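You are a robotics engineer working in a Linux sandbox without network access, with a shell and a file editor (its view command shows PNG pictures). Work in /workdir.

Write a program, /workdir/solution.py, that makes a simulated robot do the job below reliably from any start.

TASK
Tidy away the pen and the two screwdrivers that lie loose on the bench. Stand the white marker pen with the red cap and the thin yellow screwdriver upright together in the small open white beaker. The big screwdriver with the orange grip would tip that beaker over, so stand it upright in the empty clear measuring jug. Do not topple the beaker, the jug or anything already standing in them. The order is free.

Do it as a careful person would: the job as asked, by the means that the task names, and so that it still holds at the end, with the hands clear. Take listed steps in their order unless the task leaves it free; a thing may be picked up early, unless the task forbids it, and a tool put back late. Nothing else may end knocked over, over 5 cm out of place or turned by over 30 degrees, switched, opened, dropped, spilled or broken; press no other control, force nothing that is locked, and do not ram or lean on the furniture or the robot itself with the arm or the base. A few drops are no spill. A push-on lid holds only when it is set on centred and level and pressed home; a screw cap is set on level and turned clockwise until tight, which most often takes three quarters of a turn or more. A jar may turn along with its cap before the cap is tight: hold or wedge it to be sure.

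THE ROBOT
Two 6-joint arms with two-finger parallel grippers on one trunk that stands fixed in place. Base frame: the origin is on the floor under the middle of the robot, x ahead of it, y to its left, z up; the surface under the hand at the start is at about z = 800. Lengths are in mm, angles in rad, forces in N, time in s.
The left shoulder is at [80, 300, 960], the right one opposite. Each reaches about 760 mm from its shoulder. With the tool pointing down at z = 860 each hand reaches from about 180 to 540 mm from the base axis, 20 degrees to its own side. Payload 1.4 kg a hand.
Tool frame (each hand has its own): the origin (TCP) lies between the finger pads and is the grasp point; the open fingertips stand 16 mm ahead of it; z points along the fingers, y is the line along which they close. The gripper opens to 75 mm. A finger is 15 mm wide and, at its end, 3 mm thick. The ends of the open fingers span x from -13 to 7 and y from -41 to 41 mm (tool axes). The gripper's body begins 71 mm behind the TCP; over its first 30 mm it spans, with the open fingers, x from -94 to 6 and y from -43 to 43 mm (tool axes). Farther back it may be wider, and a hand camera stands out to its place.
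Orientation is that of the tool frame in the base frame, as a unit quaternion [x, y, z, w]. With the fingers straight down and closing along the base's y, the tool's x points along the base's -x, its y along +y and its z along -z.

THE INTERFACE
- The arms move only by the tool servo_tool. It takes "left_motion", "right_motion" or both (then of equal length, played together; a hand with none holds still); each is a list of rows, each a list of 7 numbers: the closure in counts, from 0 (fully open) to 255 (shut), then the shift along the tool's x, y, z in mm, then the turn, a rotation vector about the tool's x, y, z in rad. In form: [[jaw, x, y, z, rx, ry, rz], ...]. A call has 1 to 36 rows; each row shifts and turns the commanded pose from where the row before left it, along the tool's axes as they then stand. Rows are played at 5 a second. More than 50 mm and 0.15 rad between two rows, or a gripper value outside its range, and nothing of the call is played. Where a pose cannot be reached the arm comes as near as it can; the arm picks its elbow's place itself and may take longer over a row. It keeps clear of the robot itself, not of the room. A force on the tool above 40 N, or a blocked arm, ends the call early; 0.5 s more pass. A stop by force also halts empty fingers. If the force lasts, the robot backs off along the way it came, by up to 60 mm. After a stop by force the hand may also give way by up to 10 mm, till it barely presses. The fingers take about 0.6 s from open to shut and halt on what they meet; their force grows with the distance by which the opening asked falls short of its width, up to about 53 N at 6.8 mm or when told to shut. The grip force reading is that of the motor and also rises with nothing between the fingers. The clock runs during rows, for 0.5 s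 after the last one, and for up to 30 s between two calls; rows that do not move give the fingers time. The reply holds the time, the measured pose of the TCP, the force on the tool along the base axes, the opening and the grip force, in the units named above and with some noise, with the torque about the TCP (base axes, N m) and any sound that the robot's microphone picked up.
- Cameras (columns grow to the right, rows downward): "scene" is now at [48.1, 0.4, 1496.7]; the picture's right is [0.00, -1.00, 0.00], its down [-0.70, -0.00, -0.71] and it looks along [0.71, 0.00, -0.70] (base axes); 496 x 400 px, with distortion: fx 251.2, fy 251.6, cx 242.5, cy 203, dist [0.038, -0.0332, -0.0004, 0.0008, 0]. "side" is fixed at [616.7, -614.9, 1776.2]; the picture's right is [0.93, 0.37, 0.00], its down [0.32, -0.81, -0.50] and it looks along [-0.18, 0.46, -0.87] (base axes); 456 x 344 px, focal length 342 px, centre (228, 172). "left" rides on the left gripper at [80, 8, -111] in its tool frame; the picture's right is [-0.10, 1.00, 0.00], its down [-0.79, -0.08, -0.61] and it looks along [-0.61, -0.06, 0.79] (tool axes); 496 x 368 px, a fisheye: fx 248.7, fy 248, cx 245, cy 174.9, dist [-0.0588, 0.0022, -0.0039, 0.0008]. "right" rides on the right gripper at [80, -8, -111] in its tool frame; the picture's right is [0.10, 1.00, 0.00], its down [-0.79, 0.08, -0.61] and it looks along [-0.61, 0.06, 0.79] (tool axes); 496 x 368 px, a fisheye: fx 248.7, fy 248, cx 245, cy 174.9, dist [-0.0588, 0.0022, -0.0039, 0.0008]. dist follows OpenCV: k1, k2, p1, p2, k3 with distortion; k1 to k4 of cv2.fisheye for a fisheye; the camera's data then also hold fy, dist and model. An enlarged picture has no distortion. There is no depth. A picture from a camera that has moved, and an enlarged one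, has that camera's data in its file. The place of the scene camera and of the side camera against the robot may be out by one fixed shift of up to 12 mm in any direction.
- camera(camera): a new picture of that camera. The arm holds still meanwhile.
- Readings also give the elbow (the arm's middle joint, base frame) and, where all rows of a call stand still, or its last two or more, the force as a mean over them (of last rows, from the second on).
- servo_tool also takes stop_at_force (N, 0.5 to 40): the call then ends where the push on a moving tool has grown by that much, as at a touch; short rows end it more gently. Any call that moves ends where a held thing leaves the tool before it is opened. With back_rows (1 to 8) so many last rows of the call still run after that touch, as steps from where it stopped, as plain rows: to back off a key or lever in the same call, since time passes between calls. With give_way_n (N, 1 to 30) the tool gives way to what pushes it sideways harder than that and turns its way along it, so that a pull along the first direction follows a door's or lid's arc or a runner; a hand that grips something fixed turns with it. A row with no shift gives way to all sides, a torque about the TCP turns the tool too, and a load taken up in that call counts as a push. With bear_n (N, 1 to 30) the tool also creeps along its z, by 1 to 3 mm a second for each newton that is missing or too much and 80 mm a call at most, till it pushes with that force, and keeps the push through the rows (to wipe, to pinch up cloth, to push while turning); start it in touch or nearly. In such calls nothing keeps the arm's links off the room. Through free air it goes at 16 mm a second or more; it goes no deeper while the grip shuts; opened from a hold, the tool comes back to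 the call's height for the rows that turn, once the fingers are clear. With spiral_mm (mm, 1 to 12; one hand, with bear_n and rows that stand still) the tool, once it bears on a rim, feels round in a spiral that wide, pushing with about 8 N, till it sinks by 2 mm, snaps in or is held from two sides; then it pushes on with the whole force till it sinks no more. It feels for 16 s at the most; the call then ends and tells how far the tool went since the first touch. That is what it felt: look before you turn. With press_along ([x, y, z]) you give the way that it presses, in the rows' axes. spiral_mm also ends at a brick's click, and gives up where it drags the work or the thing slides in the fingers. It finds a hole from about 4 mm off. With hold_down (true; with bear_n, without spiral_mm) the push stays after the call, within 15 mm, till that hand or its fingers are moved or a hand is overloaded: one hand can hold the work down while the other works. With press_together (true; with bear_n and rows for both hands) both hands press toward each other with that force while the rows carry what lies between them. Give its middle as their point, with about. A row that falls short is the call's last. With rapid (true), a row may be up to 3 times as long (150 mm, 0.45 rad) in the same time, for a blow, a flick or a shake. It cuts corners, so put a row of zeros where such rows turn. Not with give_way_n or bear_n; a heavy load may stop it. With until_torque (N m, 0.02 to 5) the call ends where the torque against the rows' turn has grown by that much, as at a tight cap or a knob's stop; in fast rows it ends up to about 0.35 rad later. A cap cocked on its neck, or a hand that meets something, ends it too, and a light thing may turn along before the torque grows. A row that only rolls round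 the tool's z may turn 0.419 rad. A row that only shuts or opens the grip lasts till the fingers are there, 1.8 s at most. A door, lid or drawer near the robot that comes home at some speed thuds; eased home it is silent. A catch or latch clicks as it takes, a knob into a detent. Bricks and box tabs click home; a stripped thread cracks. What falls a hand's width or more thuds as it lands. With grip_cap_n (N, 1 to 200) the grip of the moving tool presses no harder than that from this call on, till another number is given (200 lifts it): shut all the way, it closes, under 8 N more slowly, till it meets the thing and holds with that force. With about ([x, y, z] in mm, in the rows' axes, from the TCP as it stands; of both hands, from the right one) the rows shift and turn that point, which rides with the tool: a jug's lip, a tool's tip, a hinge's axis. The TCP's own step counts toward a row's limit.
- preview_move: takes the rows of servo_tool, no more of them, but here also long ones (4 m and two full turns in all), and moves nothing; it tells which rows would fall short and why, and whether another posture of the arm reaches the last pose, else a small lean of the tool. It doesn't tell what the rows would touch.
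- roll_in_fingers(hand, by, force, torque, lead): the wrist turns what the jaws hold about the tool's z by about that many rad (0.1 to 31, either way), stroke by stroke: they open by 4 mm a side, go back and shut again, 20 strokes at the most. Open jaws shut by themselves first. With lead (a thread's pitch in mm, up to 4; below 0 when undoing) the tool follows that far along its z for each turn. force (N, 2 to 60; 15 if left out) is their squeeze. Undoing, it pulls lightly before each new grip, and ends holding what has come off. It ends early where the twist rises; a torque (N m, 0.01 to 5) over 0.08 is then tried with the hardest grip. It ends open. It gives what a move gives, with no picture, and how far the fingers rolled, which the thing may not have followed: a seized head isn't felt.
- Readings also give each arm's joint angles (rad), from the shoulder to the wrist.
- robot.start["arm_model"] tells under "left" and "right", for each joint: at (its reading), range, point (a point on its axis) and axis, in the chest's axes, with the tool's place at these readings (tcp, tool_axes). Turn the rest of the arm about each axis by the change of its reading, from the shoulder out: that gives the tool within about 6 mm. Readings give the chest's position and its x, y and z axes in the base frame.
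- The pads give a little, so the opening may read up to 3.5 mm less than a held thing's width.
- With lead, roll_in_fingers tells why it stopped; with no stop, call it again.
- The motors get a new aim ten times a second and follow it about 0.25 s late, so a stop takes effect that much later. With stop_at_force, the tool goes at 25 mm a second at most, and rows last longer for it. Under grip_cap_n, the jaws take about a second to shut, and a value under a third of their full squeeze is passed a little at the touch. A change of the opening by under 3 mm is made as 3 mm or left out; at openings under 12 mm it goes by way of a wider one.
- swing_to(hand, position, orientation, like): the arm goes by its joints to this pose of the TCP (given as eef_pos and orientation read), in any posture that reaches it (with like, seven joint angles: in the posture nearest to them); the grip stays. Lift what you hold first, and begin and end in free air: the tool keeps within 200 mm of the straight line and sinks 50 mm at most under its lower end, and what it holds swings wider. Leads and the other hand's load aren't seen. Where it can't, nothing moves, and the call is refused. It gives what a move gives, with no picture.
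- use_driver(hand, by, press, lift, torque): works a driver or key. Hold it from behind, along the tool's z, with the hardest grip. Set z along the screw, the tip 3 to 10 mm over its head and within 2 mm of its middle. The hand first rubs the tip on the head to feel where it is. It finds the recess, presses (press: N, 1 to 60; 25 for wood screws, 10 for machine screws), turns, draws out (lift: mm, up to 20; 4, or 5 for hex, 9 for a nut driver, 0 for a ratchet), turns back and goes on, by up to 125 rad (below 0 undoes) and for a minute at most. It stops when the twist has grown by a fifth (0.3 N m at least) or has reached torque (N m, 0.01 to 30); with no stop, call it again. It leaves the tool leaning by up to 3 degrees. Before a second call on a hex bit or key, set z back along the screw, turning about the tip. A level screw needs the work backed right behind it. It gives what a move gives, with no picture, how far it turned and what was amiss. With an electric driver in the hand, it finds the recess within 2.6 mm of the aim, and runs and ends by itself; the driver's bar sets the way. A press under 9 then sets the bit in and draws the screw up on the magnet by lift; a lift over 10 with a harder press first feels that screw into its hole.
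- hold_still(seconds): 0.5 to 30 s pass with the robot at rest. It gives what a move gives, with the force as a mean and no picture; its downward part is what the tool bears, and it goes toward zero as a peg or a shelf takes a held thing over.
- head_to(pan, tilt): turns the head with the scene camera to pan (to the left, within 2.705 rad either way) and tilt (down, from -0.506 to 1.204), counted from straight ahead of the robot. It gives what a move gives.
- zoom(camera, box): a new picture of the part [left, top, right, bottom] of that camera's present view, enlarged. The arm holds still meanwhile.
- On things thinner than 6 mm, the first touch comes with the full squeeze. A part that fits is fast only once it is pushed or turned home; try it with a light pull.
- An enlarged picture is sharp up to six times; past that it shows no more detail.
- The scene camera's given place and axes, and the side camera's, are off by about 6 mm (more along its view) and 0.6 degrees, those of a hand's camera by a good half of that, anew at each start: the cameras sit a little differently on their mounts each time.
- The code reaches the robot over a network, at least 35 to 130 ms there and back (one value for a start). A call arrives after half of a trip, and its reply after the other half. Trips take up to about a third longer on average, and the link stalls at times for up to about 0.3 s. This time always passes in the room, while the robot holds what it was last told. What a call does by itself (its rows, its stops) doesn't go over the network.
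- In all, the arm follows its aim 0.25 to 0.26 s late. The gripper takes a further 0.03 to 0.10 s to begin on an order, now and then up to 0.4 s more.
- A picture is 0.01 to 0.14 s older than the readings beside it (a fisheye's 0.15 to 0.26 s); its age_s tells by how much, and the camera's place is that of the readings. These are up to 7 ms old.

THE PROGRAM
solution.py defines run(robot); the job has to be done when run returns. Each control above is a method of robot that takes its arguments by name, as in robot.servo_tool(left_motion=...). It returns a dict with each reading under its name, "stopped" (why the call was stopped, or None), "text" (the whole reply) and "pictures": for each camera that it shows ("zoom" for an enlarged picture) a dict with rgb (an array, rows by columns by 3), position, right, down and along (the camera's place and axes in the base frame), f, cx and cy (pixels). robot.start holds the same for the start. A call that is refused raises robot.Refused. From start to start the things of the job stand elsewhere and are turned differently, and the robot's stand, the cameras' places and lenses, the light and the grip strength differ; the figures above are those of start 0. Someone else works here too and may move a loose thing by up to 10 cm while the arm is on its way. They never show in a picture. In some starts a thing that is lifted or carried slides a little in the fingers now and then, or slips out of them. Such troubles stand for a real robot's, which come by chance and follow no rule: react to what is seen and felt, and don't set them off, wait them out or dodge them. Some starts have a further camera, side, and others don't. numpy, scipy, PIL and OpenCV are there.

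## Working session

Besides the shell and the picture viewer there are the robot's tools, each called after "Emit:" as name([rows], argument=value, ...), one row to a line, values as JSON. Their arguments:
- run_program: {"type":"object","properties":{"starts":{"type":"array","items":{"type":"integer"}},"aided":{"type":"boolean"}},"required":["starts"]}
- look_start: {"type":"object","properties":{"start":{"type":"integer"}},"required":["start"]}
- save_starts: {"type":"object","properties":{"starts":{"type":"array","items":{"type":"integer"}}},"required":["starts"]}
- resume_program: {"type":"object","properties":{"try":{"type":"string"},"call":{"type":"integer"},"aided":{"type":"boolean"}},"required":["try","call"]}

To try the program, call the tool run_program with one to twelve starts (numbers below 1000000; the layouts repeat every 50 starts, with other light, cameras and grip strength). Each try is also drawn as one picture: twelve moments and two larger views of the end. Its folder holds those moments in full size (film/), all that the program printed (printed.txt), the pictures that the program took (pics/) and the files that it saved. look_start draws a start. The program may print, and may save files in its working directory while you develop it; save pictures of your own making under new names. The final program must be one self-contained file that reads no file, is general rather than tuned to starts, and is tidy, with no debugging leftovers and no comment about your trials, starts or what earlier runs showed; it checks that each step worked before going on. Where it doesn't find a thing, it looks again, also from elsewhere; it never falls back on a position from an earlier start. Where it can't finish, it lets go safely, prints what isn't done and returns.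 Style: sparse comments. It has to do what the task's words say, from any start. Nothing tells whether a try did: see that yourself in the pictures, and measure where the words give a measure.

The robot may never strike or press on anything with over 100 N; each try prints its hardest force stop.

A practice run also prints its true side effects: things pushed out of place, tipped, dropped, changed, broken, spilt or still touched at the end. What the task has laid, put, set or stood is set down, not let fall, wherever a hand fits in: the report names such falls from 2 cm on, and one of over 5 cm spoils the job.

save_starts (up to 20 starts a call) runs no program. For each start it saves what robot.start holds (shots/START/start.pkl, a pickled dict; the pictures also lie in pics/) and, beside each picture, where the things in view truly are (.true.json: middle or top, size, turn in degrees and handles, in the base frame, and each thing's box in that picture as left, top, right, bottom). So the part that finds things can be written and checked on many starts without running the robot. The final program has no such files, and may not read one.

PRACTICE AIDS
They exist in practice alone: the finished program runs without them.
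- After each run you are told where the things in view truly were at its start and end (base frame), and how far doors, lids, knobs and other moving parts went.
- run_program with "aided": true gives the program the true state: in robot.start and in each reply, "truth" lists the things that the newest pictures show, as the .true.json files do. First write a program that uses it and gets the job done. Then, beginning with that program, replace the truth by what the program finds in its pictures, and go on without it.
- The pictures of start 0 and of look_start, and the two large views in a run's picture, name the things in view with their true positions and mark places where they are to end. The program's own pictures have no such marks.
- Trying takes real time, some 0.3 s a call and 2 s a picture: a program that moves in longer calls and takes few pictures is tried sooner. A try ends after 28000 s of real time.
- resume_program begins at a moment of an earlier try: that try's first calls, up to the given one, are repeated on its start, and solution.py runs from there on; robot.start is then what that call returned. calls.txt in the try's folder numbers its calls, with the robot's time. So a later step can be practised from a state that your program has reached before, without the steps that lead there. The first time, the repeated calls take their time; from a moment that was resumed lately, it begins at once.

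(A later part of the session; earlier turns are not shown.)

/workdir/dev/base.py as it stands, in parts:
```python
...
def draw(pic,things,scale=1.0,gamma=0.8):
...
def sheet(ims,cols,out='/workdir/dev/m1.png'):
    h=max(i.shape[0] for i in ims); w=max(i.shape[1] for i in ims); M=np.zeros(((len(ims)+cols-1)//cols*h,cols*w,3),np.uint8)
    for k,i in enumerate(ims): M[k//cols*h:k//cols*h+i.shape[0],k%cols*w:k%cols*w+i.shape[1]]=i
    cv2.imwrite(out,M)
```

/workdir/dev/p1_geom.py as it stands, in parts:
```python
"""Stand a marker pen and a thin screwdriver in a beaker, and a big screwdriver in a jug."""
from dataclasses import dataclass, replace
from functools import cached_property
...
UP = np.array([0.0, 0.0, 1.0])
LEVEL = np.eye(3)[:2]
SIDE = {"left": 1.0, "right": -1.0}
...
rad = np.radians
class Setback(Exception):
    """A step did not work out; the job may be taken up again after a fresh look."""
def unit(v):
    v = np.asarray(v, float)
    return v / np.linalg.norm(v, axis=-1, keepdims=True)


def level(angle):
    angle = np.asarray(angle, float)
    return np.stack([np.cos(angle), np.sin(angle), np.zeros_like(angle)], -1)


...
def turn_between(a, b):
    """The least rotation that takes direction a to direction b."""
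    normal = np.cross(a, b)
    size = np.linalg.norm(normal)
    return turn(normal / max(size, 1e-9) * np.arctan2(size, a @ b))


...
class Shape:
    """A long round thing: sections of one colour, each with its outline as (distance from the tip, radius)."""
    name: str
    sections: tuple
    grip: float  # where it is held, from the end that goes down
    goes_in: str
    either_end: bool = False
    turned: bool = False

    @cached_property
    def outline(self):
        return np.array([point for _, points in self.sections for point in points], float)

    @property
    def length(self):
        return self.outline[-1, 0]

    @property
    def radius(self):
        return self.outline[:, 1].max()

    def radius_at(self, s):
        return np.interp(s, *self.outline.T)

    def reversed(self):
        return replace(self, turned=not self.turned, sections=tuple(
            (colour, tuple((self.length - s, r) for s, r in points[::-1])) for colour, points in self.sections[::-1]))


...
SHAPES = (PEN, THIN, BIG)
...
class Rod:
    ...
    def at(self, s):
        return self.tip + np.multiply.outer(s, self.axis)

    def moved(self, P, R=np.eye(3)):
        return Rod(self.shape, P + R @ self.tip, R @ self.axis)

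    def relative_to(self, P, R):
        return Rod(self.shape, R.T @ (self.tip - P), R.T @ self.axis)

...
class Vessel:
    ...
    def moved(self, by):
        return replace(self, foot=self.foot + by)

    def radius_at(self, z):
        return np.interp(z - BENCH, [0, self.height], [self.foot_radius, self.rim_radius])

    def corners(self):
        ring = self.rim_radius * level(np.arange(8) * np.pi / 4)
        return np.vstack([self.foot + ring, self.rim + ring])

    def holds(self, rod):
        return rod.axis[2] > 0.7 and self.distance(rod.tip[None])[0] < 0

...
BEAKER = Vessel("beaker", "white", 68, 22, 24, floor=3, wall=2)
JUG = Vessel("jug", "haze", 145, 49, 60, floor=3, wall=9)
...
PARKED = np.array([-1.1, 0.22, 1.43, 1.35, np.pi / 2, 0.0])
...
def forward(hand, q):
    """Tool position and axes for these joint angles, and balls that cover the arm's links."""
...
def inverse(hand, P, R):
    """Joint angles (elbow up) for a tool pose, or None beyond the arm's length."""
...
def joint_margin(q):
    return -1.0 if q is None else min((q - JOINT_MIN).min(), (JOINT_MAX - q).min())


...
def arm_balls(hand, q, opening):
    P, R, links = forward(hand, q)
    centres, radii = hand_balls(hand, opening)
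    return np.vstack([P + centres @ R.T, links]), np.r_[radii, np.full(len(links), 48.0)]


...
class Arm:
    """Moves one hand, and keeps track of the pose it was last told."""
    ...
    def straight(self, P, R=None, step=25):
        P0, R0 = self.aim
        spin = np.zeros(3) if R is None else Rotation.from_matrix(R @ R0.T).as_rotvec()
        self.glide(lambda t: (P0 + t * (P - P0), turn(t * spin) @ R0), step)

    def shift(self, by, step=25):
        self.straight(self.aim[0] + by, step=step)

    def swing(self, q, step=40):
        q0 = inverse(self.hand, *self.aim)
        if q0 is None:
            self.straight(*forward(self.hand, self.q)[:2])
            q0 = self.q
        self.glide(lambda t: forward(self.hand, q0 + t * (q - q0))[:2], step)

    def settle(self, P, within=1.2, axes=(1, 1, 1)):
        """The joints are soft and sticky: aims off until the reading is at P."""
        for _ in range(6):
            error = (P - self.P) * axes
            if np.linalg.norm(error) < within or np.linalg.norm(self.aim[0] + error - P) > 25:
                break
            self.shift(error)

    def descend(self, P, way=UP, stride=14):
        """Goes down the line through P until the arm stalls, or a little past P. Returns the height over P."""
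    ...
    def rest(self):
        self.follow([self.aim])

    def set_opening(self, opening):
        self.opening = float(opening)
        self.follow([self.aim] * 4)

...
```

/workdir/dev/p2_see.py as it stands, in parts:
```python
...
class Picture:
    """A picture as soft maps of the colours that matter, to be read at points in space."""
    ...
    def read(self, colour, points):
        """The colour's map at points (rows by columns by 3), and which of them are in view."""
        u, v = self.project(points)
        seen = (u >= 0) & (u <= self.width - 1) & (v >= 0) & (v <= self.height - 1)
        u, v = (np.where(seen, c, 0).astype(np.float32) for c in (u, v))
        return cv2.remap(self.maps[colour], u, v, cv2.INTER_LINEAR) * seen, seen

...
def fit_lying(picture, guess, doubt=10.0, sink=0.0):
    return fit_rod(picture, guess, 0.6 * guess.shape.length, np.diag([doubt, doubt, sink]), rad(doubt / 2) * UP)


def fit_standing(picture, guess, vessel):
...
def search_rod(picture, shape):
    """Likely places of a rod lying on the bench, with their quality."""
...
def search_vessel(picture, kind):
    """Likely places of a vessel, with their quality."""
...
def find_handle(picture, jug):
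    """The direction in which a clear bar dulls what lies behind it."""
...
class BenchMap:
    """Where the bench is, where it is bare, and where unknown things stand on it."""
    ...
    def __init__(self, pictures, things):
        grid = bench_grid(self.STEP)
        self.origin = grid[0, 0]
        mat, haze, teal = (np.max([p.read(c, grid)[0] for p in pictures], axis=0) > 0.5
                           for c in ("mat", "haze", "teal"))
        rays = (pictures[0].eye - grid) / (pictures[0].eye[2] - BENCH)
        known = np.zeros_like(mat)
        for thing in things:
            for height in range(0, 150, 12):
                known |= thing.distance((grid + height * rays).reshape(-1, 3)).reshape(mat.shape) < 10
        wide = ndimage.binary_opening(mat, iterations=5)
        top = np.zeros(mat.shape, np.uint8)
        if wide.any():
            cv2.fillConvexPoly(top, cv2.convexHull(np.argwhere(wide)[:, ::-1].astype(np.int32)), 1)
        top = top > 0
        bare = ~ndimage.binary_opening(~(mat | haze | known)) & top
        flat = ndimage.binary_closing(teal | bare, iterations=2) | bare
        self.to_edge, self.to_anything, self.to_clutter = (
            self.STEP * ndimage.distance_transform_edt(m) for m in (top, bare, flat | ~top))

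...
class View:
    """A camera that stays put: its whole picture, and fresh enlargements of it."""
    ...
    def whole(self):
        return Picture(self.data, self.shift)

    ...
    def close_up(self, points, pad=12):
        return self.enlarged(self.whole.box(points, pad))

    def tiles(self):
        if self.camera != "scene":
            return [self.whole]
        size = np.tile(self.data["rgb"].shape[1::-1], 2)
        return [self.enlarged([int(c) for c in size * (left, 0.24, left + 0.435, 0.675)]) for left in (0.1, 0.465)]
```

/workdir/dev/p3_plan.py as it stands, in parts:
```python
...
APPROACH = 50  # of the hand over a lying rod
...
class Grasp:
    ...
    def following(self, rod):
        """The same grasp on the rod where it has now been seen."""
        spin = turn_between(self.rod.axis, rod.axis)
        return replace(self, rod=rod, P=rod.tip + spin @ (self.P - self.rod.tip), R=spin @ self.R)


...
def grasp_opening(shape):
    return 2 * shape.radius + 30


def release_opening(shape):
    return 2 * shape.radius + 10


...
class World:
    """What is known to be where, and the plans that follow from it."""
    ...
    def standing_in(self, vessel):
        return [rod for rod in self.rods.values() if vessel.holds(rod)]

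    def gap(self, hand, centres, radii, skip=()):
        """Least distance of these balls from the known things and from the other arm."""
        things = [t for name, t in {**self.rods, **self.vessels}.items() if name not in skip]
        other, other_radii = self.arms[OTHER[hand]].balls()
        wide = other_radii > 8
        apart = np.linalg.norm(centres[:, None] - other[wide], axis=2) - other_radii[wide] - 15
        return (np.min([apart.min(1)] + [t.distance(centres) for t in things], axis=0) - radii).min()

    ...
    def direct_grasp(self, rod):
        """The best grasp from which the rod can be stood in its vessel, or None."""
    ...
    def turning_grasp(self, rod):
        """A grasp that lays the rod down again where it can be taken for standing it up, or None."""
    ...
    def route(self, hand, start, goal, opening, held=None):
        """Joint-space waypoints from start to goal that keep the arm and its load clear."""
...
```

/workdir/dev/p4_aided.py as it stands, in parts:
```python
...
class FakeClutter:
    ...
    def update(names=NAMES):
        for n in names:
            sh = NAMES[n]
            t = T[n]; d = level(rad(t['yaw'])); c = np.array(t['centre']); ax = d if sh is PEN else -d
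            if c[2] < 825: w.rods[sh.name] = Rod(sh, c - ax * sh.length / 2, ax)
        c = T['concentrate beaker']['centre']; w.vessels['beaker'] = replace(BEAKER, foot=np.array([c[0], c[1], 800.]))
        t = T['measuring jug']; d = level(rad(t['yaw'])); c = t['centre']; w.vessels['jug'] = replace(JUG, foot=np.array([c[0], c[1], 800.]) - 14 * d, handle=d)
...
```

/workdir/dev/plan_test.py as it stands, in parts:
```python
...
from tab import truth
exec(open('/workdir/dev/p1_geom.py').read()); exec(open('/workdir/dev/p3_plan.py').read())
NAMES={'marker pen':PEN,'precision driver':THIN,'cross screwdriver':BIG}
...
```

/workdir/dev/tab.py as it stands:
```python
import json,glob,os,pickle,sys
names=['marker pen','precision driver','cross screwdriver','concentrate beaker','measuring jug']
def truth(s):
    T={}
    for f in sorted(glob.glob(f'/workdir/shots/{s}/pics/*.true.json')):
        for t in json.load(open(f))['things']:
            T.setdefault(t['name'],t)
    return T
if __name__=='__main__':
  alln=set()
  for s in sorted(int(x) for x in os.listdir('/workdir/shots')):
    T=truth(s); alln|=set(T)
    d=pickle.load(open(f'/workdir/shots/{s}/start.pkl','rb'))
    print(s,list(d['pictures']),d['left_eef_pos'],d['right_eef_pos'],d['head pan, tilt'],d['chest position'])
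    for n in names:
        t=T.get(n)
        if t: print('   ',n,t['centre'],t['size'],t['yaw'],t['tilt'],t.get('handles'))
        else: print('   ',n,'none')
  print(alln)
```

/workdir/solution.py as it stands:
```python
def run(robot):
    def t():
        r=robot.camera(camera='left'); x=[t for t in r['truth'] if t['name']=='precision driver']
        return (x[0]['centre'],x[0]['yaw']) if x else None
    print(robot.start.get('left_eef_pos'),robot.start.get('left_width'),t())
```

```bash
cd /workdir/dev; cat > p4_job.py <<'EOF'


# ---------------------------------------------------------------- the job

HEAD_POSES = ((0.0, 1.0), (0.5, 0.9), (-0.5, 0.9), (0.0, 0.75))
LOOKOUT_HEADINGS = (-0.5, 0.3)
LOOKOUT_JOINTS = (0.3, 1.1, 1.5, np.pi / 2, 0.0)
SURE, LIKELY = 0.48, 0.33  # qualities of a fit


class VesselMoved(Setback):
    pass


class Job:
    def __init__(self, robot):
        self.robot = robot
        self.arms = {hand: Arm(robot, hand) for hand in SIDE}
        self.world = World(self.arms)
        self.scene = None
        self.head = None
        self.scene_shift = np.zeros(3)  # brings what the scene camera sees in line with the arms' readings
        self.lined_up = False
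        self.taken_to = {}  # name -> the rod as last meant to stand, counted from its vessel's foot
        self.turned = set()

    # moving

    def go(self, arm, P, R, held=None):
        goal = inverse(arm.hand, P, R)
        if joint_margin(goal) < 0.02:
            raise Setback(f"a pose is out of the {arm.hand} arm's reach")
        for q in self.world.route(arm.hand, arm.q, goal, max(arm.width, arm.opening), held):
            arm.swing(q, 30 if held else 40)

    def unfold(self):
        for arm in self.arms.values():
            arm.shift(90 * UP)
            arm.swing(np.r_[arm.q[0], PARKED[1:]])
            arm.swing(PARKED)

    def park(self, arm):
        for _ in range(4):
            if np.abs(arm.q - PARKED).max() < 0.15:
                return
            try:
                self.go(arm, *forward(arm.hand, PARKED)[:2])
            except Setback:
                with suppress(Setback):
                    arm.shift(50 * UP)

    # looking

    def look_from_head(self, pose):
        if pose != self.head:
            self.robot.head_to(pan=pose[0], tilt=pose[1])
            self.head, self.scene = pose, View(self.robot, "scene", self.scene_shift)
            self.world.eye = self.scene.whole.eye
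        return self.scene

    def hand_picture(self, arm):
        arm.rest()
        return View(self.robot, arm.hand).whole

    def views(self):
        """Ever further places to look at the bench from."""
        for pose in HEAD_POSES:
            yield self.look_from_head(pose)
        for arm in self.arms.values():
            for heading in LOOKOUT_HEADINGS:
                with suppress(Setback):
                    self.go(arm, *forward(arm.hand, np.r_[heading, LOOKOUT_JOINTS])[:2])
                    arm.rest()
                    yield View(self.robot, arm.hand)
            self.park(arm)

    def line_up_scene(self, by):
        by = by * (1, 1, 0)
        self.scene_shift += by
        self.world.shift(by)
        self.lined_up = True

    @staticmethod
    def find_vessel(view, pictures, kind):
        found = sorted((f for p in pictures for f in search_vessel(p, kind)), key=lambda f: -f[1])
        for guess, quality in found[:3]:
            if quality > LIKELY:
                picture = view.close_up(guess.corners(), 0.4 * kind.rim_radius)
                vessel, quality = fit_vessel(picture, guess)
                if quality > SURE:
                    return replace(vessel, handle=find_handle(picture, vessel)) if kind.name == "jug" else vessel
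        return None

    @staticmethod
    def find_lying(view, pictures, shape):
        found = sorted((f for p in pictures for f in search_rod(p, shape)), key=lambda f: -f[1])
        for guess, quality in found[:3]:
            if quality > LIKELY:
                rod, quality = fit_lying(view.close_up(guess.balls()[0]), guess, 6)
                if quality > SURE:
                    return rod
        return None

    def find_standing(self, view, shape):
        vessel = self.world.vessels.get(shape.goes_in)
        if vessel is None or shape.name not in self.taken_to:
            return None
        guess = self.taken_to[shape.name].moved(vessel.foot)
        picture = view.close_up(np.vstack([vessel.corners(), vessel.corners()[8:] + (shape.length - vessel.height) * UP]))
        rod, quality = fit_standing(picture, guess, vessel)
        return rod if quality > LIKELY and vessel.holds(rod) else None

    def survey(self):
        """Finds everything afresh, looking from elsewhere for what it misses."""
        world = self.world
        missing = {thing.name: thing for thing in (BEAKER, JUG, *SHAPES)}
        first_pictures = None
        for view in self.views():
            pictures = view.tiles()
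            first_pictures = first_pictures or pictures
            for name, kind in list(missing.items()):
                if isinstance(kind, Vessel):
                    known, thing = world.vessels, self.find_vessel(view, pictures, kind)
                else:
                    known, thing = world.rods, self.find_standing(view, kind) or self.find_lying(view, pictures, kind)
                if thing:
                    known[name] = thing
                    del missing[name]
            if not missing:
                break
        for arm in self.arms.values():
            self.park(arm)
        self.look_from_head(HEAD_POSES[0])
        for name in missing:
            world.rods.pop(name, None)
            world.vessels.pop(name, None)
        world.bench = BenchMap(first_pictures, [*world.rods.values(), *world.vessels.values()])

    def see_in_hand(self, arm, held):
        """Where the rod sits in the fingers, in the tool frame."""
        if not arm.loaded:
            raise Setback(f"the {held.shape.name} is not in the fingers")
        picture = self.hand_picture(arm)
        guess = held.moved(arm.P, arm.R)
        rod, quality = fit_rod(picture, guess, held.pinch, [9 * guess.axis, 1.5 * arm.R[:, 1], 1.5 * arm.R[:, 2]],
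                               rad(4) * arm.R.T[1:], [(0, held.pinch - 4), (held.pinch + 4, held.shape.length)])
        return rod.relative_to(arm.P, arm.R) if quality > LIKELY else held

    def check_vessel(self, name, picture):
        """Brings a vessel's place up to date; raises VesselMoved if it is no longer where it was."""
        world, old = self.world, self.world.vessels[name]
        vessel, quality = fit_vessel(picture, old, 6)
        if quality < LIKELY:
            wide = self.scene.close_up(old.corners() + 100 * unit((old.corners() - old.foot) * (1, 1, 0)))
            vessel = self.find_vessel(self.scene, [wide], old)
            if vessel is None:
                raise Setback(f"the {name} is out of sight")
        by = vessel.foot - old.foot
        world.rods.update({rod.shape.name: rod.moved(by) for rod in world.standing_in(old)})
        world.vessels[name] = vessel
        if np.linalg.norm(by) > 12:
            raise VesselMoved(f"the {name} has moved")

    def see_over_vessel(self, arm, held):
        """Measures the rod and its vessel in one picture, so that the errors of arm and camera cancel."""
        held = self.see_in_hand(arm, held)
        shape, s, guess = held.shape, held.pinch, held.moved(arm.P, arm.R)
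        picture = self.scene.close_up(np.vstack([guess.balls()[0], self.world.vessels[shape.goes_in].corners()]))
        self.check_vessel(shape.goes_in, picture)
        rod, quality = fit_rod(picture, guess, s, 7 * LEVEL, rad(4) * LEVEL, [(0, s - 14), (s + 10, shape.length)])
        if quality < LIKELY:
            return held, False
        self.line_up_scene(guess.at(s) - rod.at(s))
        return rod.moved(guess.at(s) - rod.at(s)).relative_to(arm.P, arm.R), True

    # handling

    def choose_grasp(self, rod):
        grasp = self.world.direct_grasp(rod)
        if grasp is None or (grasp.cost > 2.5 and rod.shape.name not in self.turned):
            other = self.world.turning_grasp(rod)
            if other and (grasp is None or other.later_cost + 1 < grasp.cost):
                grasp = other
        if grasp is None:
            raise Setback(f"no way to take hold of the {rod.shape.name}")
        return grasp

    def first_lift(self, grasp):
        """How high to come in over a rod while the scene camera's error is still unknown."""
        lift = APPROACH
        while not self.lined_up and lift < 150:
            q, higher = (inverse(grasp.hand, grasp.P + h * UP, grasp.R) for h in (lift, lift + 25))
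            balls = arm_balls(grasp.hand, q, grasp_opening(grasp.rod.shape))
            if self.world.gap(grasp.hand, *balls, (grasp.rod.shape.name,)) > 25 or joint_margin(higher) < 0.05:
                break
            lift += 25
        return lift

    def come_over(self, arm, grasp):
        """Brings the open hand over the rod, and corrects the grasp by the hand's own camera."""
        name, lift = grasp.rod.shape.name, self.first_lift(grasp)
        arm.opening = grasp_opening(grasp.rod.shape)
        for _ in range(4):
            self.go(arm, grasp.P + lift * UP, grasp.R)
            arm.settle(grasp.P + lift * UP, 2.5)
            rod, quality = fit_lying(self.hand_picture(arm), grasp.rod, 13)
            error = rod.at(grasp.held.pinch) - grasp.rod.at(grasp.held.pinch)
            askew = np.arccos(min(rod.axis @ grasp.rod.axis, 1))
            if quality < SURE or np.linalg.norm(error) > 35 or askew > rad(15):
                raise Setback(f"the {name} is not where it was")
            self.line_up_scene(error)
            grasp = grasp.following(rod)
            if lift == APPROACH and np.linalg.norm(error) < 6 and askew < rad(4):
                arm.straight(arm.aim[0] + error, grasp.R)
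                return grasp
            lift = APPROACH
        raise Setback(f"the hand doesn't come to rest over the {name}")

    def pick(self, arm, grasp):
        name, s = grasp.rod.shape.name, grasp.held.pinch
        if arm.descend(grasp.P) > 12:
            raise Setback(f"the fingers met something beside the {name}")
        rod, quality = fit_lying(self.hand_picture(arm), grasp.rod.moved((arm.P - grasp.P) * UP), 7)
        held = rod.relative_to(arm.P, arm.R)
        if quality < SURE or abs(held.pinch - s) > 10 or abs(held.at(s)[1]) > 10:
            raise Setback(f"the {name} is not between the fingers")
        arm.set_opening(0)
        if abs(arm.width - 2 * rod.shape.radius_at(s)) > 6:
            arm.set_opening(grasp_opening(rod.shape))
            raise Setback(f"the fingers missed the {name}")
        arm.straight(arm.P + 45 * UP, step=15)
        axis = unit(held.axis * (1, 0, 1))
        return self.see_in_hand(arm, Rod(rod.shape, held.at(held.pinch) * (1, 0, 1) - held.pinch * axis, axis))

    def lay(self, arm, held, P, R):
        self.go(arm, P + 45 * UP, R, held)
        held = self.see_in_hand(arm, held)
        axis = R @ held.axis
        arm.straight(arm.aim[0], turn_between(axis, unit(axis * (1, 1, 0))) @ R)
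        arm.descend(P)
        self.world.rods[held.shape.name] = held.moved(arm.P, arm.R)
        arm.shift(4 * UP)
        arm.set_opening(grasp_opening(held.shape))

    def aim_at_vessel(self, arm, held):
        """Brings the tip to rest just over the vessel's opening."""
        world, name = self.world, held.shape.goes_in
        placing = None
        for back in (35, 0):
            placing = world.placing(arm.hand, held) or placing
            if placing is None:
                raise Setback(f"no way to stand the {held.shape.name} up from this grasp")
            self.taken_to[held.shape.name] = placing.rod
            P, R = placing.pose(world.vessels[name], held, placing.depth + 12)
            self.go(arm, P - back * unit(R[:, 2] * (1, 1, 0)), R, held)
            if back:
                held, _ = self.see_over_vessel(arm, held)
        for _ in range(5):
            P, R = placing.pose(world.vessels[name], held, placing.depth)
            arm.straight(arm.aim[0] + P - arm.P, R @ arm.R.T @ arm.aim[1], 15)
            arm.settle(P, 1.5)
            held, seen = self.see_over_vessel(arm, held)
            rod, wanted = held.moved(arm.P, arm.R), placing.rod.moved(world.vessels[name].foot)
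            miss = np.linalg.norm(np.cross(rod.tip - wanted.tip, wanted.axis))
            if seen and miss < 2 + 0.07 * world.vessels[name].rim_radius and rod.axis @ wanted.axis > np.cos(rad(3)):
                return held, placing
        raise Setback(f"the {held.shape.name} doesn't come to rest over the {name}")

    def stand(self, arm, held):
        world, shape = self.world, held.shape
        held, placing = self.aim_at_vessel(arm, held)
        vessel, axis = world.vessels[shape.goes_in], placing.rod.axis
        above = arm.P
        try:
            if arm.descend(vessel.foot + placing.rod.tip - arm.R @ held.tip, axis) > 15:
                raise Setback(f"the {shape.name} met something on its way into the {vessel.name}")
            arm.shift(4 * axis)
            self.check_vessel(vessel.name, self.scene.close_up(vessel.corners(), 20))
        except Setback:
            if arm.loaded:
                arm.straight(above + 20 * axis, step=12)
            raise
        world.rods[shape.name] = placing.rod.moved(vessel.foot)
        arm.set_opening(release_opening(shape))

    def stand_following(self, arm, held):
        """Stands the rod up, going after its vessel if that is moved meanwhile."""
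        for _ in range(2):
            with suppress(VesselMoved):
                return self.stand(arm, held)
        return self.stand(arm, held)

    def put_back(self, arm, grasp):
        for _ in range(3):
            if arm.loaded:
                with suppress(Setback):
                    return self.lay(arm, grasp.held, grasp.P, grasp.R)
                with suppress(Setback):
                    arm.shift(40 * UP)

    def withdraw(self, arm):
        with suppress(Setback):
            if arm.opening == 0:
                arm.set_opening(arm.width + 10)
            arm.shift(-45 * arm.R[:, 2], 10)
        self.park(arm)

    def handle(self, rod):
        """Stands a lying rod up or, if it lies badly for that, lays it down in a better way."""
        grasp = self.choose_grasp(rod)
        arm, lay_at = self.arms[grasp.hand], grasp.lay_at
        try:
            grasp = self.come_over(arm, grasp)
            held = self.pick(arm, grasp)
            if lay_at:
                self.turned.add(rod.shape.name)
                self.lay(arm, held, *lay_at)
            else:
                self.stand_following(arm, held)
        except Setback:
            self.put_back(arm, grasp)
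            raise
        finally:
            self.withdraw(arm)

    def left_to_do(self):
        rods, vessels = self.world.rods, self.world.vessels
        return [shape for shape in SHAPES
                if not (shape.name in rods and shape.goes_in in vessels and vessels[shape.goes_in].holds(rods[shape.name]))]


def run(robot):
    job = Job(robot)
    job.unfold()
    job.survey()
    setbacks = dict.fromkeys(SHAPES, 0)
    for _ in range(18):
        ready = [shape for shape in job.left_to_do()
                 if shape.name in job.world.rods and shape.goes_in in job.world.vessels and setbacks[shape] < 5]
        if not ready:
            break
        shape = min(ready, key=lambda s: setbacks[s] // 2)
        try:
            job.handle(job.world.rods[shape.name])
        except Setback as setback:
            setbacks[shape] += 1
            print(f"Setback: {setback}.")
        job.survey()
    undone = job.left_to_do()
    for shape in undone:
        print(f"Not done: the {shape.name} is not seen standing in the {shape.goes_in}.")
    if not undone:
        print("Done: the pen and the thin screwdriver stand in the beaker, the big screwdriver in the jug.")
EOF
python - <<'EOF'
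s=open('/workdir/dev/p1_geom.py').read()
s=s.replace('from dataclasses import','from contextlib import suppress\nfrom dataclasses import')
s=s.replace('''    def reversed(self):
        return Rod(self.shape.reversed()''','''    @property
    def pinch(self):
        """For a rod given in the tool frame: how far from its tip the fingers hold it."""
        return -self.tip[0] / self.axis[0]

    def reversed(self):
        return Rod(self.shape.reversed()''')
open('/workdir/dev/p1_geom.py','w').write(s)
EOF
cat > p5_dev.py <<'EOF'


# ======== dev only
import pickle, sys, time, traceback
_out = open('out.txt', 'w', buffering=1)
_LOG = []; _T = {}; _S = dict(t=0.0, robot=None, job=None, calls=0)
_N = {'marker pen': 'marker pen', 'thin screwdriver': 'precision driver', 'big screwdriver': 'cross screwdriver', 'beaker': 'concentrate beaker', 'jug': 'measuring jug'}
np.set_printoptions(precision=1, suppress=True, linewidth=200)
_print = print
def log(*a): _print(f"[{_S['t']:6.1f} #{_S['calls']}]", *a, file=_out)
def print(*a): log('PRINT', *a); _print(*a)
class _Robot:
    def __init__(s, r): s.r = r; s.start = r.start; s.Refused = r.Refused
    def __getattr__(s, n):
        f = getattr(s.r, n)
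        def g(**k):
            rep = f(**k); _S['calls'] += 1; _S['t'] = rep.get('time', _S['t'])
            for t in rep.get('truth') or []: _T[t['name']] = t
            if rep.get('stopped'): log('STOP', rep['stopped'])
            return rep
        return g
def _small(p):
    d = dict(p.data); d['rgb'] = cv2.imencode('.jpg', d['rgb'], [cv2.IMWRITE_JPEG_QUALITY, 97, cv2.IMWRITE_JPEG_SAMPLING_FACTOR, cv2.IMWRITE_JPEG_SAMPLING_FACTOR_444])[1]; d['position'] = p.eye; return d
def _who():
    names = [f.name for f in traceback.extract_stack()]
    return None if any(n.startswith('search_') for n in names) else [n for n in names if n in vars(Job) or n in ('fit_standing',)][-1]
_fr, _fv = fit_rod, fit_vessel
def _pack(r): return (r.shape.name, r.shape.turned, r.tip, r.axis)
def fit_rod(picture, guess, pivot, *a, **k):
    r, q = _fr(picture, guess, pivot, *a, **k); w = _who()
    if w:
        t = _T.get(_N[r.shape.name]); c = r.at(r.shape.length / 2)
        log('   ', w, r.shape.name, f'q {q:.2f}', 'd', r.at(pivot) - guess.at(pivot), 'dtip', r.tip - guess.tip, f'ang {np.degrees(np.arccos(min(1, r.axis @ guess.axis))):.1f}', 'c', c, ('err', c - t['centre']) if t else '', f'#{len(_LOG)}')
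        _LOG.append(dict(tag=w, pic=_small(picture), guess=_pack(guess), fit=_pack(r), q=q, pivot=pivot, truth=dict(_T), t=_S['t'], arms={h: (a.P, a.R, a.width) for h, a in _S['job'].arms.items()}))
    return r, q
def fit_vessel(picture, guess, *a, **k):
    v, q = _fv(picture, guess, *a, **k); w = _who()
    if w:
        t = _T.get(_N[v.name]); e = ''
        if t: e = ('err', (v.foot - t['centre'] + (14 * level(rad(t['yaw'])) if v.name == 'jug' else 0))[:2])
        log('   ', w, v.name, f'q {q:.2f}', 'd', v.foot - guess.foot, 'at', v.foot, e, f'#{len(_LOG)}')
        _LOG.append(dict(tag=w, pic=_small(picture), vessel=(v.name, v.foot, v.handle), q=q, truth=dict(_T), t=_S['t']))
    return v, q
def _trace(cls, name, show=None):
    f = getattr(cls, name)
    def g(self, *a, **k):
        t0 = time.process_time()
        try: r = f(self, *a, **k)
        except Setback as e: log(name, 'SETBACK', e); raise
        log(name, show(self, r, *a) if show else '', f'({time.process_time() - t0:.1f}s)'); return r
    setattr(cls, name, g)
_trace(Job, 'choose_grasp', lambda s, g, rod: f'{rod.shape.name} {g.hand} turned={g.rod.shape.turned} slant {np.degrees(g.slant):.0f} cost {g.cost:.2f} later {g.later_cost:.2f} lay {g.lay_at[0] if g.lay_at else None}')
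_trace(World, 'placing', None) if 0 else None
_trace(Job, 'survey', lambda s, r: f'left {[x.name for x in s.left_to_do()]} shift {s.scene_shift}')
_trace(Job, 'pick', lambda s, h, arm, g: f'pinch {h.pinch:.1f} at {h.at(h.pinch)} axis {np.round(h.axis, 2).tolist()} w {arm.width}')
_trace(Job, 'aim_at_vessel', lambda s, r, arm, h: f'pinch {r[0].pinch:.1f} cost {r[1].cost:.2f} spot {r[1].rod.tip} axis {np.round(r[1].rod.axis, 2).tolist()} z {np.round(arm.R[:, 2], 2).tolist()} shift {s.scene_shift}')
_trace(Arm, 'descend', lambda s, h, P, *a: f'height {h:.1f} off {s.P - P} lag {s.aim[0] - s.P}')
for _n in ('come_over', 'lay', 'stand', 'withdraw'): _trace(Job, _n)
_init = Job.__init__
def _i(self, robot): _init(self, robot); _S['job'] = self
Job.__init__ = _i
_bm = BenchMap.__init__
def _b(self, pictures, things):
    _bm(self, pictures, things)
    _LOG.append(dict(tag='map', pics=[_small(p) for p in pictures], t=_S['t'], things=[_pack(t) if isinstance(t, Rod) else (t.name, t.foot, t.handle) for t in things], truth=dict(_T)))
BenchMap.__init__ = _b
_run = run
def run(robot):
    try: _run(_Robot(robot))
    except Exception: log('CRASH', traceback.format_exc()); _print('CRASH')
    finally: pickle.dump(_LOG, open('log.pkl', 'wb'))
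EOF
cat > build.sh <<'EOF'
#!/bin/bash
cd /workdir/dev
if [ "$1" = final ]; then cat p1_geom.py p2_see.py p3_plan.py p4_job.py > ../solution.py; else cat p1_geom.py p2_see.py p3_plan.py p4_job.py p5_dev.py > ../solution.py; fi
python -m py_compile ../solution.py && python -m pyflakes ../solution.py 2>/dev/null; wc -l ../solution.py
EOF
chmod +x build.sh; ./build.sh
cat > t4.py <<'EOF'
exec(open('/workdir/dev/base.py').read())
ims=[]
for run in ('006_start13','006_start0'):
    L=pickle.load(open(f'/workdir/runs/{run}/log.pkl','rb'))
    pics=[Picture(e['pic']) for e in L[1:3]]
    things=[max((f for p in pics for f in search_rod(p,sh)),key=lambda f:f[1])[0] for sh in SHAPES]+[max((f for p in pics for f in search_vessel(p,v)),key=lambda f:f[1])[0] for v in (BEAKER,JUG)]
    b=BenchMap(pics,things)
    ims+= [draw(pics[0],[]),draw(pics[1],[])]
    im=np.dstack([np.clip(f*3,0,255) for f in (b.to_edge,b.to_anything,b.to_clutter)]).astype(np.uint8)[::-1,::-1]
    ims.append(cv2.resize(im,None,fx=1.24,fy=1.24))
sheet(ims,3)
EOF
python t4.py
```

```text
1348 ../solution.py
```

View /workdir/dev/m1.png

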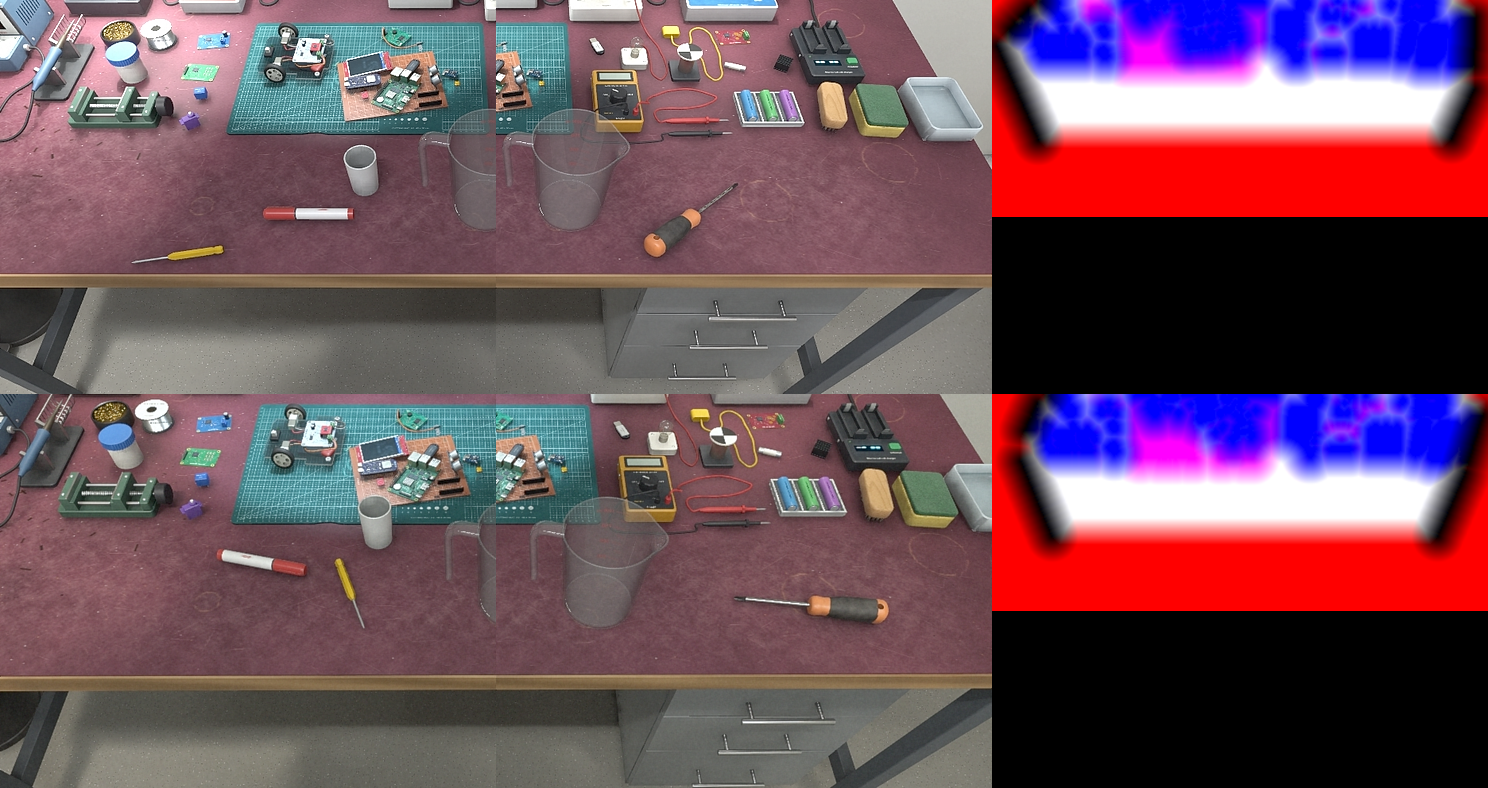

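```bash
cd /workdir/dev; python - <<'EOF'
s=open('p2_see.py').read()
s=s.replace("for m in (top, bare, flat | ~top))","for m in (top, bare, flat | ~inner))")
s=s.replace("        top = top > 0\n","        top, inner = top > 0, ndimage.binary_erosion(top, iterations=4)\n")
open('p2_see.py','w').write(s)
EOF
./build.sh
```

```text
1348 ../solution.py
```

Emit:
run_program(starts=[13,2], aided=true)

```text
start 13: the program ran to its end; ended at 185 s after 187 calls; force stops 0; side effects: none; picture: runs/008_start13/film.png
truly, at the start (base frame, mm): marker pen middle [505.0, 208.0, 809.0], turned 90.0 degrees; concentrate beaker middle [565.0, 128.0, 834.0], turned 79.0 degrees; precision driver middle [431.0, 391.0, 805.0], turned 100.0 degrees; cross screwdriver middle [500.0, -250.0, 815.0], turned -50.0 degrees; measuring jug middle [529.0, -47.0, 872.0], turned 79.0 degrees; meter probe middle [672.0, -288.0, 805.0], turned -90.0 degrees; meter probe middle [702.0, -288.0, 805.0], turned -90.0 degrees; probe lead middle [672.0, -145.0, 815.0]; servo motor middle [695.0, 435.0, 813.0], turned -55.0 degrees; lithium cell middle [730.0, -380.0, 812.0], turned -90.0 degrees; lithium cell middle [730.0, -414.0, 812.0], turned -90.0 degrees; probe lead middle [743.0, -249.0, 809.0]; cell tray middle [730.0, -415.0, 805.0], turned -90.0 degrees; multimeter dial middle [727.0, -150.0, 839.0], turned to 0.0 degrees (shut 0.0, open 120.0); lithium cell middle [730.0, -448.0, 812.0], turned -90.0 degrees; multimeter middle [739.0, -150.0, 820.0], turned -90.0 degrees
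truly, at the end (base frame, mm): marker pen middle [576.0, 118.0, 872.0], turned -64.0 degrees; concentrate beaker middle [569.0, 129.0, 834.0], turned 76.0 degrees; precision driver middle [580.0, 139.0, 868.0], turned 0.0 degrees; cross screwdriver middle [500.0, -250.0, 815.0], turned -50.0 degrees; measuring jug middle [529.0, -47.0, 872.0], turned 79.0 degrees
truly, parts that move: multimeter dial turns from 0 (shut) to 120 (open) degrees: 0 at the start, 0 to 0 on the way, 0 at the end; left robot wheel turns from 0 (shut) to 360 (open) degrees: -0 at the start, -0 to -0 on the way, -0 at the end; vice screw turns from 0 (shut) to 1800 (open) degrees: 0 at the start, 0 to 0 on the way, 0 at the end; vice jaw slides from 0 (shut) to 30 (open) mm: 0 at the start, 0 to 0 on the way, 0 at the end
Setback: no clear way for the right arm.
Setback: no clear way for the right arm.
Setback: no clear way for the right arm.
Setback: no clear way for the right arm.
Setback: no clear way for the right arm.
Not done: the big screwdriver is not seen standing in the jug.

start 2: the program ran to its end; ended at 420 s after 391 calls; force stops 0; side effects: none; picture: runs/008_start2/film.png
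truly, at the start (base frame, mm): marker pen middle [463.0, 362.0, 809.0], turned -149.0 degrees; concentrate beaker middle [456.0, 68.0, 834.0], turned 145.0 degrees; precision driver middle [423.0, 170.0, 805.0], turned -47.0 degrees; cross screwdriver middle [423.0, -365.0, 815.0], turned 25.0 degrees; measuring jug middle [458.0, -124.0, 872.0], turned -13.0 degrees; meter probe middle [622.0, -338.0, 805.0], turned -90.0 degrees; probe lead middle [622.0, -195.0, 815.0]; meter probe middle [652.0, -338.0, 805.0], turned -90.0 degrees; servo motor middle [645.0, 385.0, 813.0], turned -55.0 degrees; multimeter dial middle [677.0, -200.0, 839.0], turned to 0.0 degrees (shut 0.0, open 120.0); probe lead middle [693.0, -299.0, 809.0]; multimeter middle [689.0, -200.0, 820.0], turned -90.0 degrees; vice screw middle [670.0, 451.0, 822.0], turned to 0.0 degrees (shut 0.0, open 1800.0); lithium cell middle [680.0, -430.0, 812.0], turned -90.0 degrees; lithium cell middle [680.0, -464.0, 812.0], turned -90.0 degrees; cell tray middle [680.0, -465.0, 805.0], turned -90.0 degrees
truly, at the end (base frame, mm): marker pen middle [462.0, 72.0, 871.0], turned -69.0 degrees; concentrate beaker middle [465.0, 65.0, 834.0], turned 142.0 degrees; precision driver middle [465.0, 52.0, 863.0], turned 67.0 degrees; cross screwdriver middle [423.0, -365.0, 815.0], turned 25.0 degrees; measuring jug middle [458.0, -124.0, 872.0], turned -13.0 degrees; screen cloth middle [477.0, 853.0, 801.0], its own corners [[361.0, 962.0, 801.0], [367.0, 744.0, 802.0], [587.0, 749.0, 801.0], [581.0, 967.0, 801.0]], 100% lying open
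truly, parts that move: multimeter dial turns from 0 (shut) to 120 (open) degrees: 0 at the start, 0 to 0 on the way, 0 at the end; vice screw turns from 0 (shut) to 1800 (open) degrees: 0 at the start, 0 to 0 on the way, 0 at the end; test motor disc turns from 0 (shut) to 360 (open) degrees: -0 at the start, -0 to -0 on the way, -0 at the end; vice jaw slides from 0 (shut) to 30 (open) mm: 0 at the start, 0 to 0 on the way, 0 at the end; left robot wheel turns from 0 (shut) to 360 (open) degrees: -0 at the start, -0 to -0 on the way, -0 at the end; robot power switch slides from 0 (shut) to 8 (open) mm: -0 at the start, -0 to -0 on the way, -0 at the end
Setback: the marker pen met something on its way into the beaker.
Setback: the marker pen met something on its way into the beaker.
Setback: a pose is out of the right arm's reach.
Setback: a pose is out of the right arm's reach.
Setback: a pose is out of the right arm's reach.
Setback: a pose is out of the right arm's reach.
Setback: a pose is out of the right arm's reach.
Not done: the big screwdriver is not seen standing in the jug.
```

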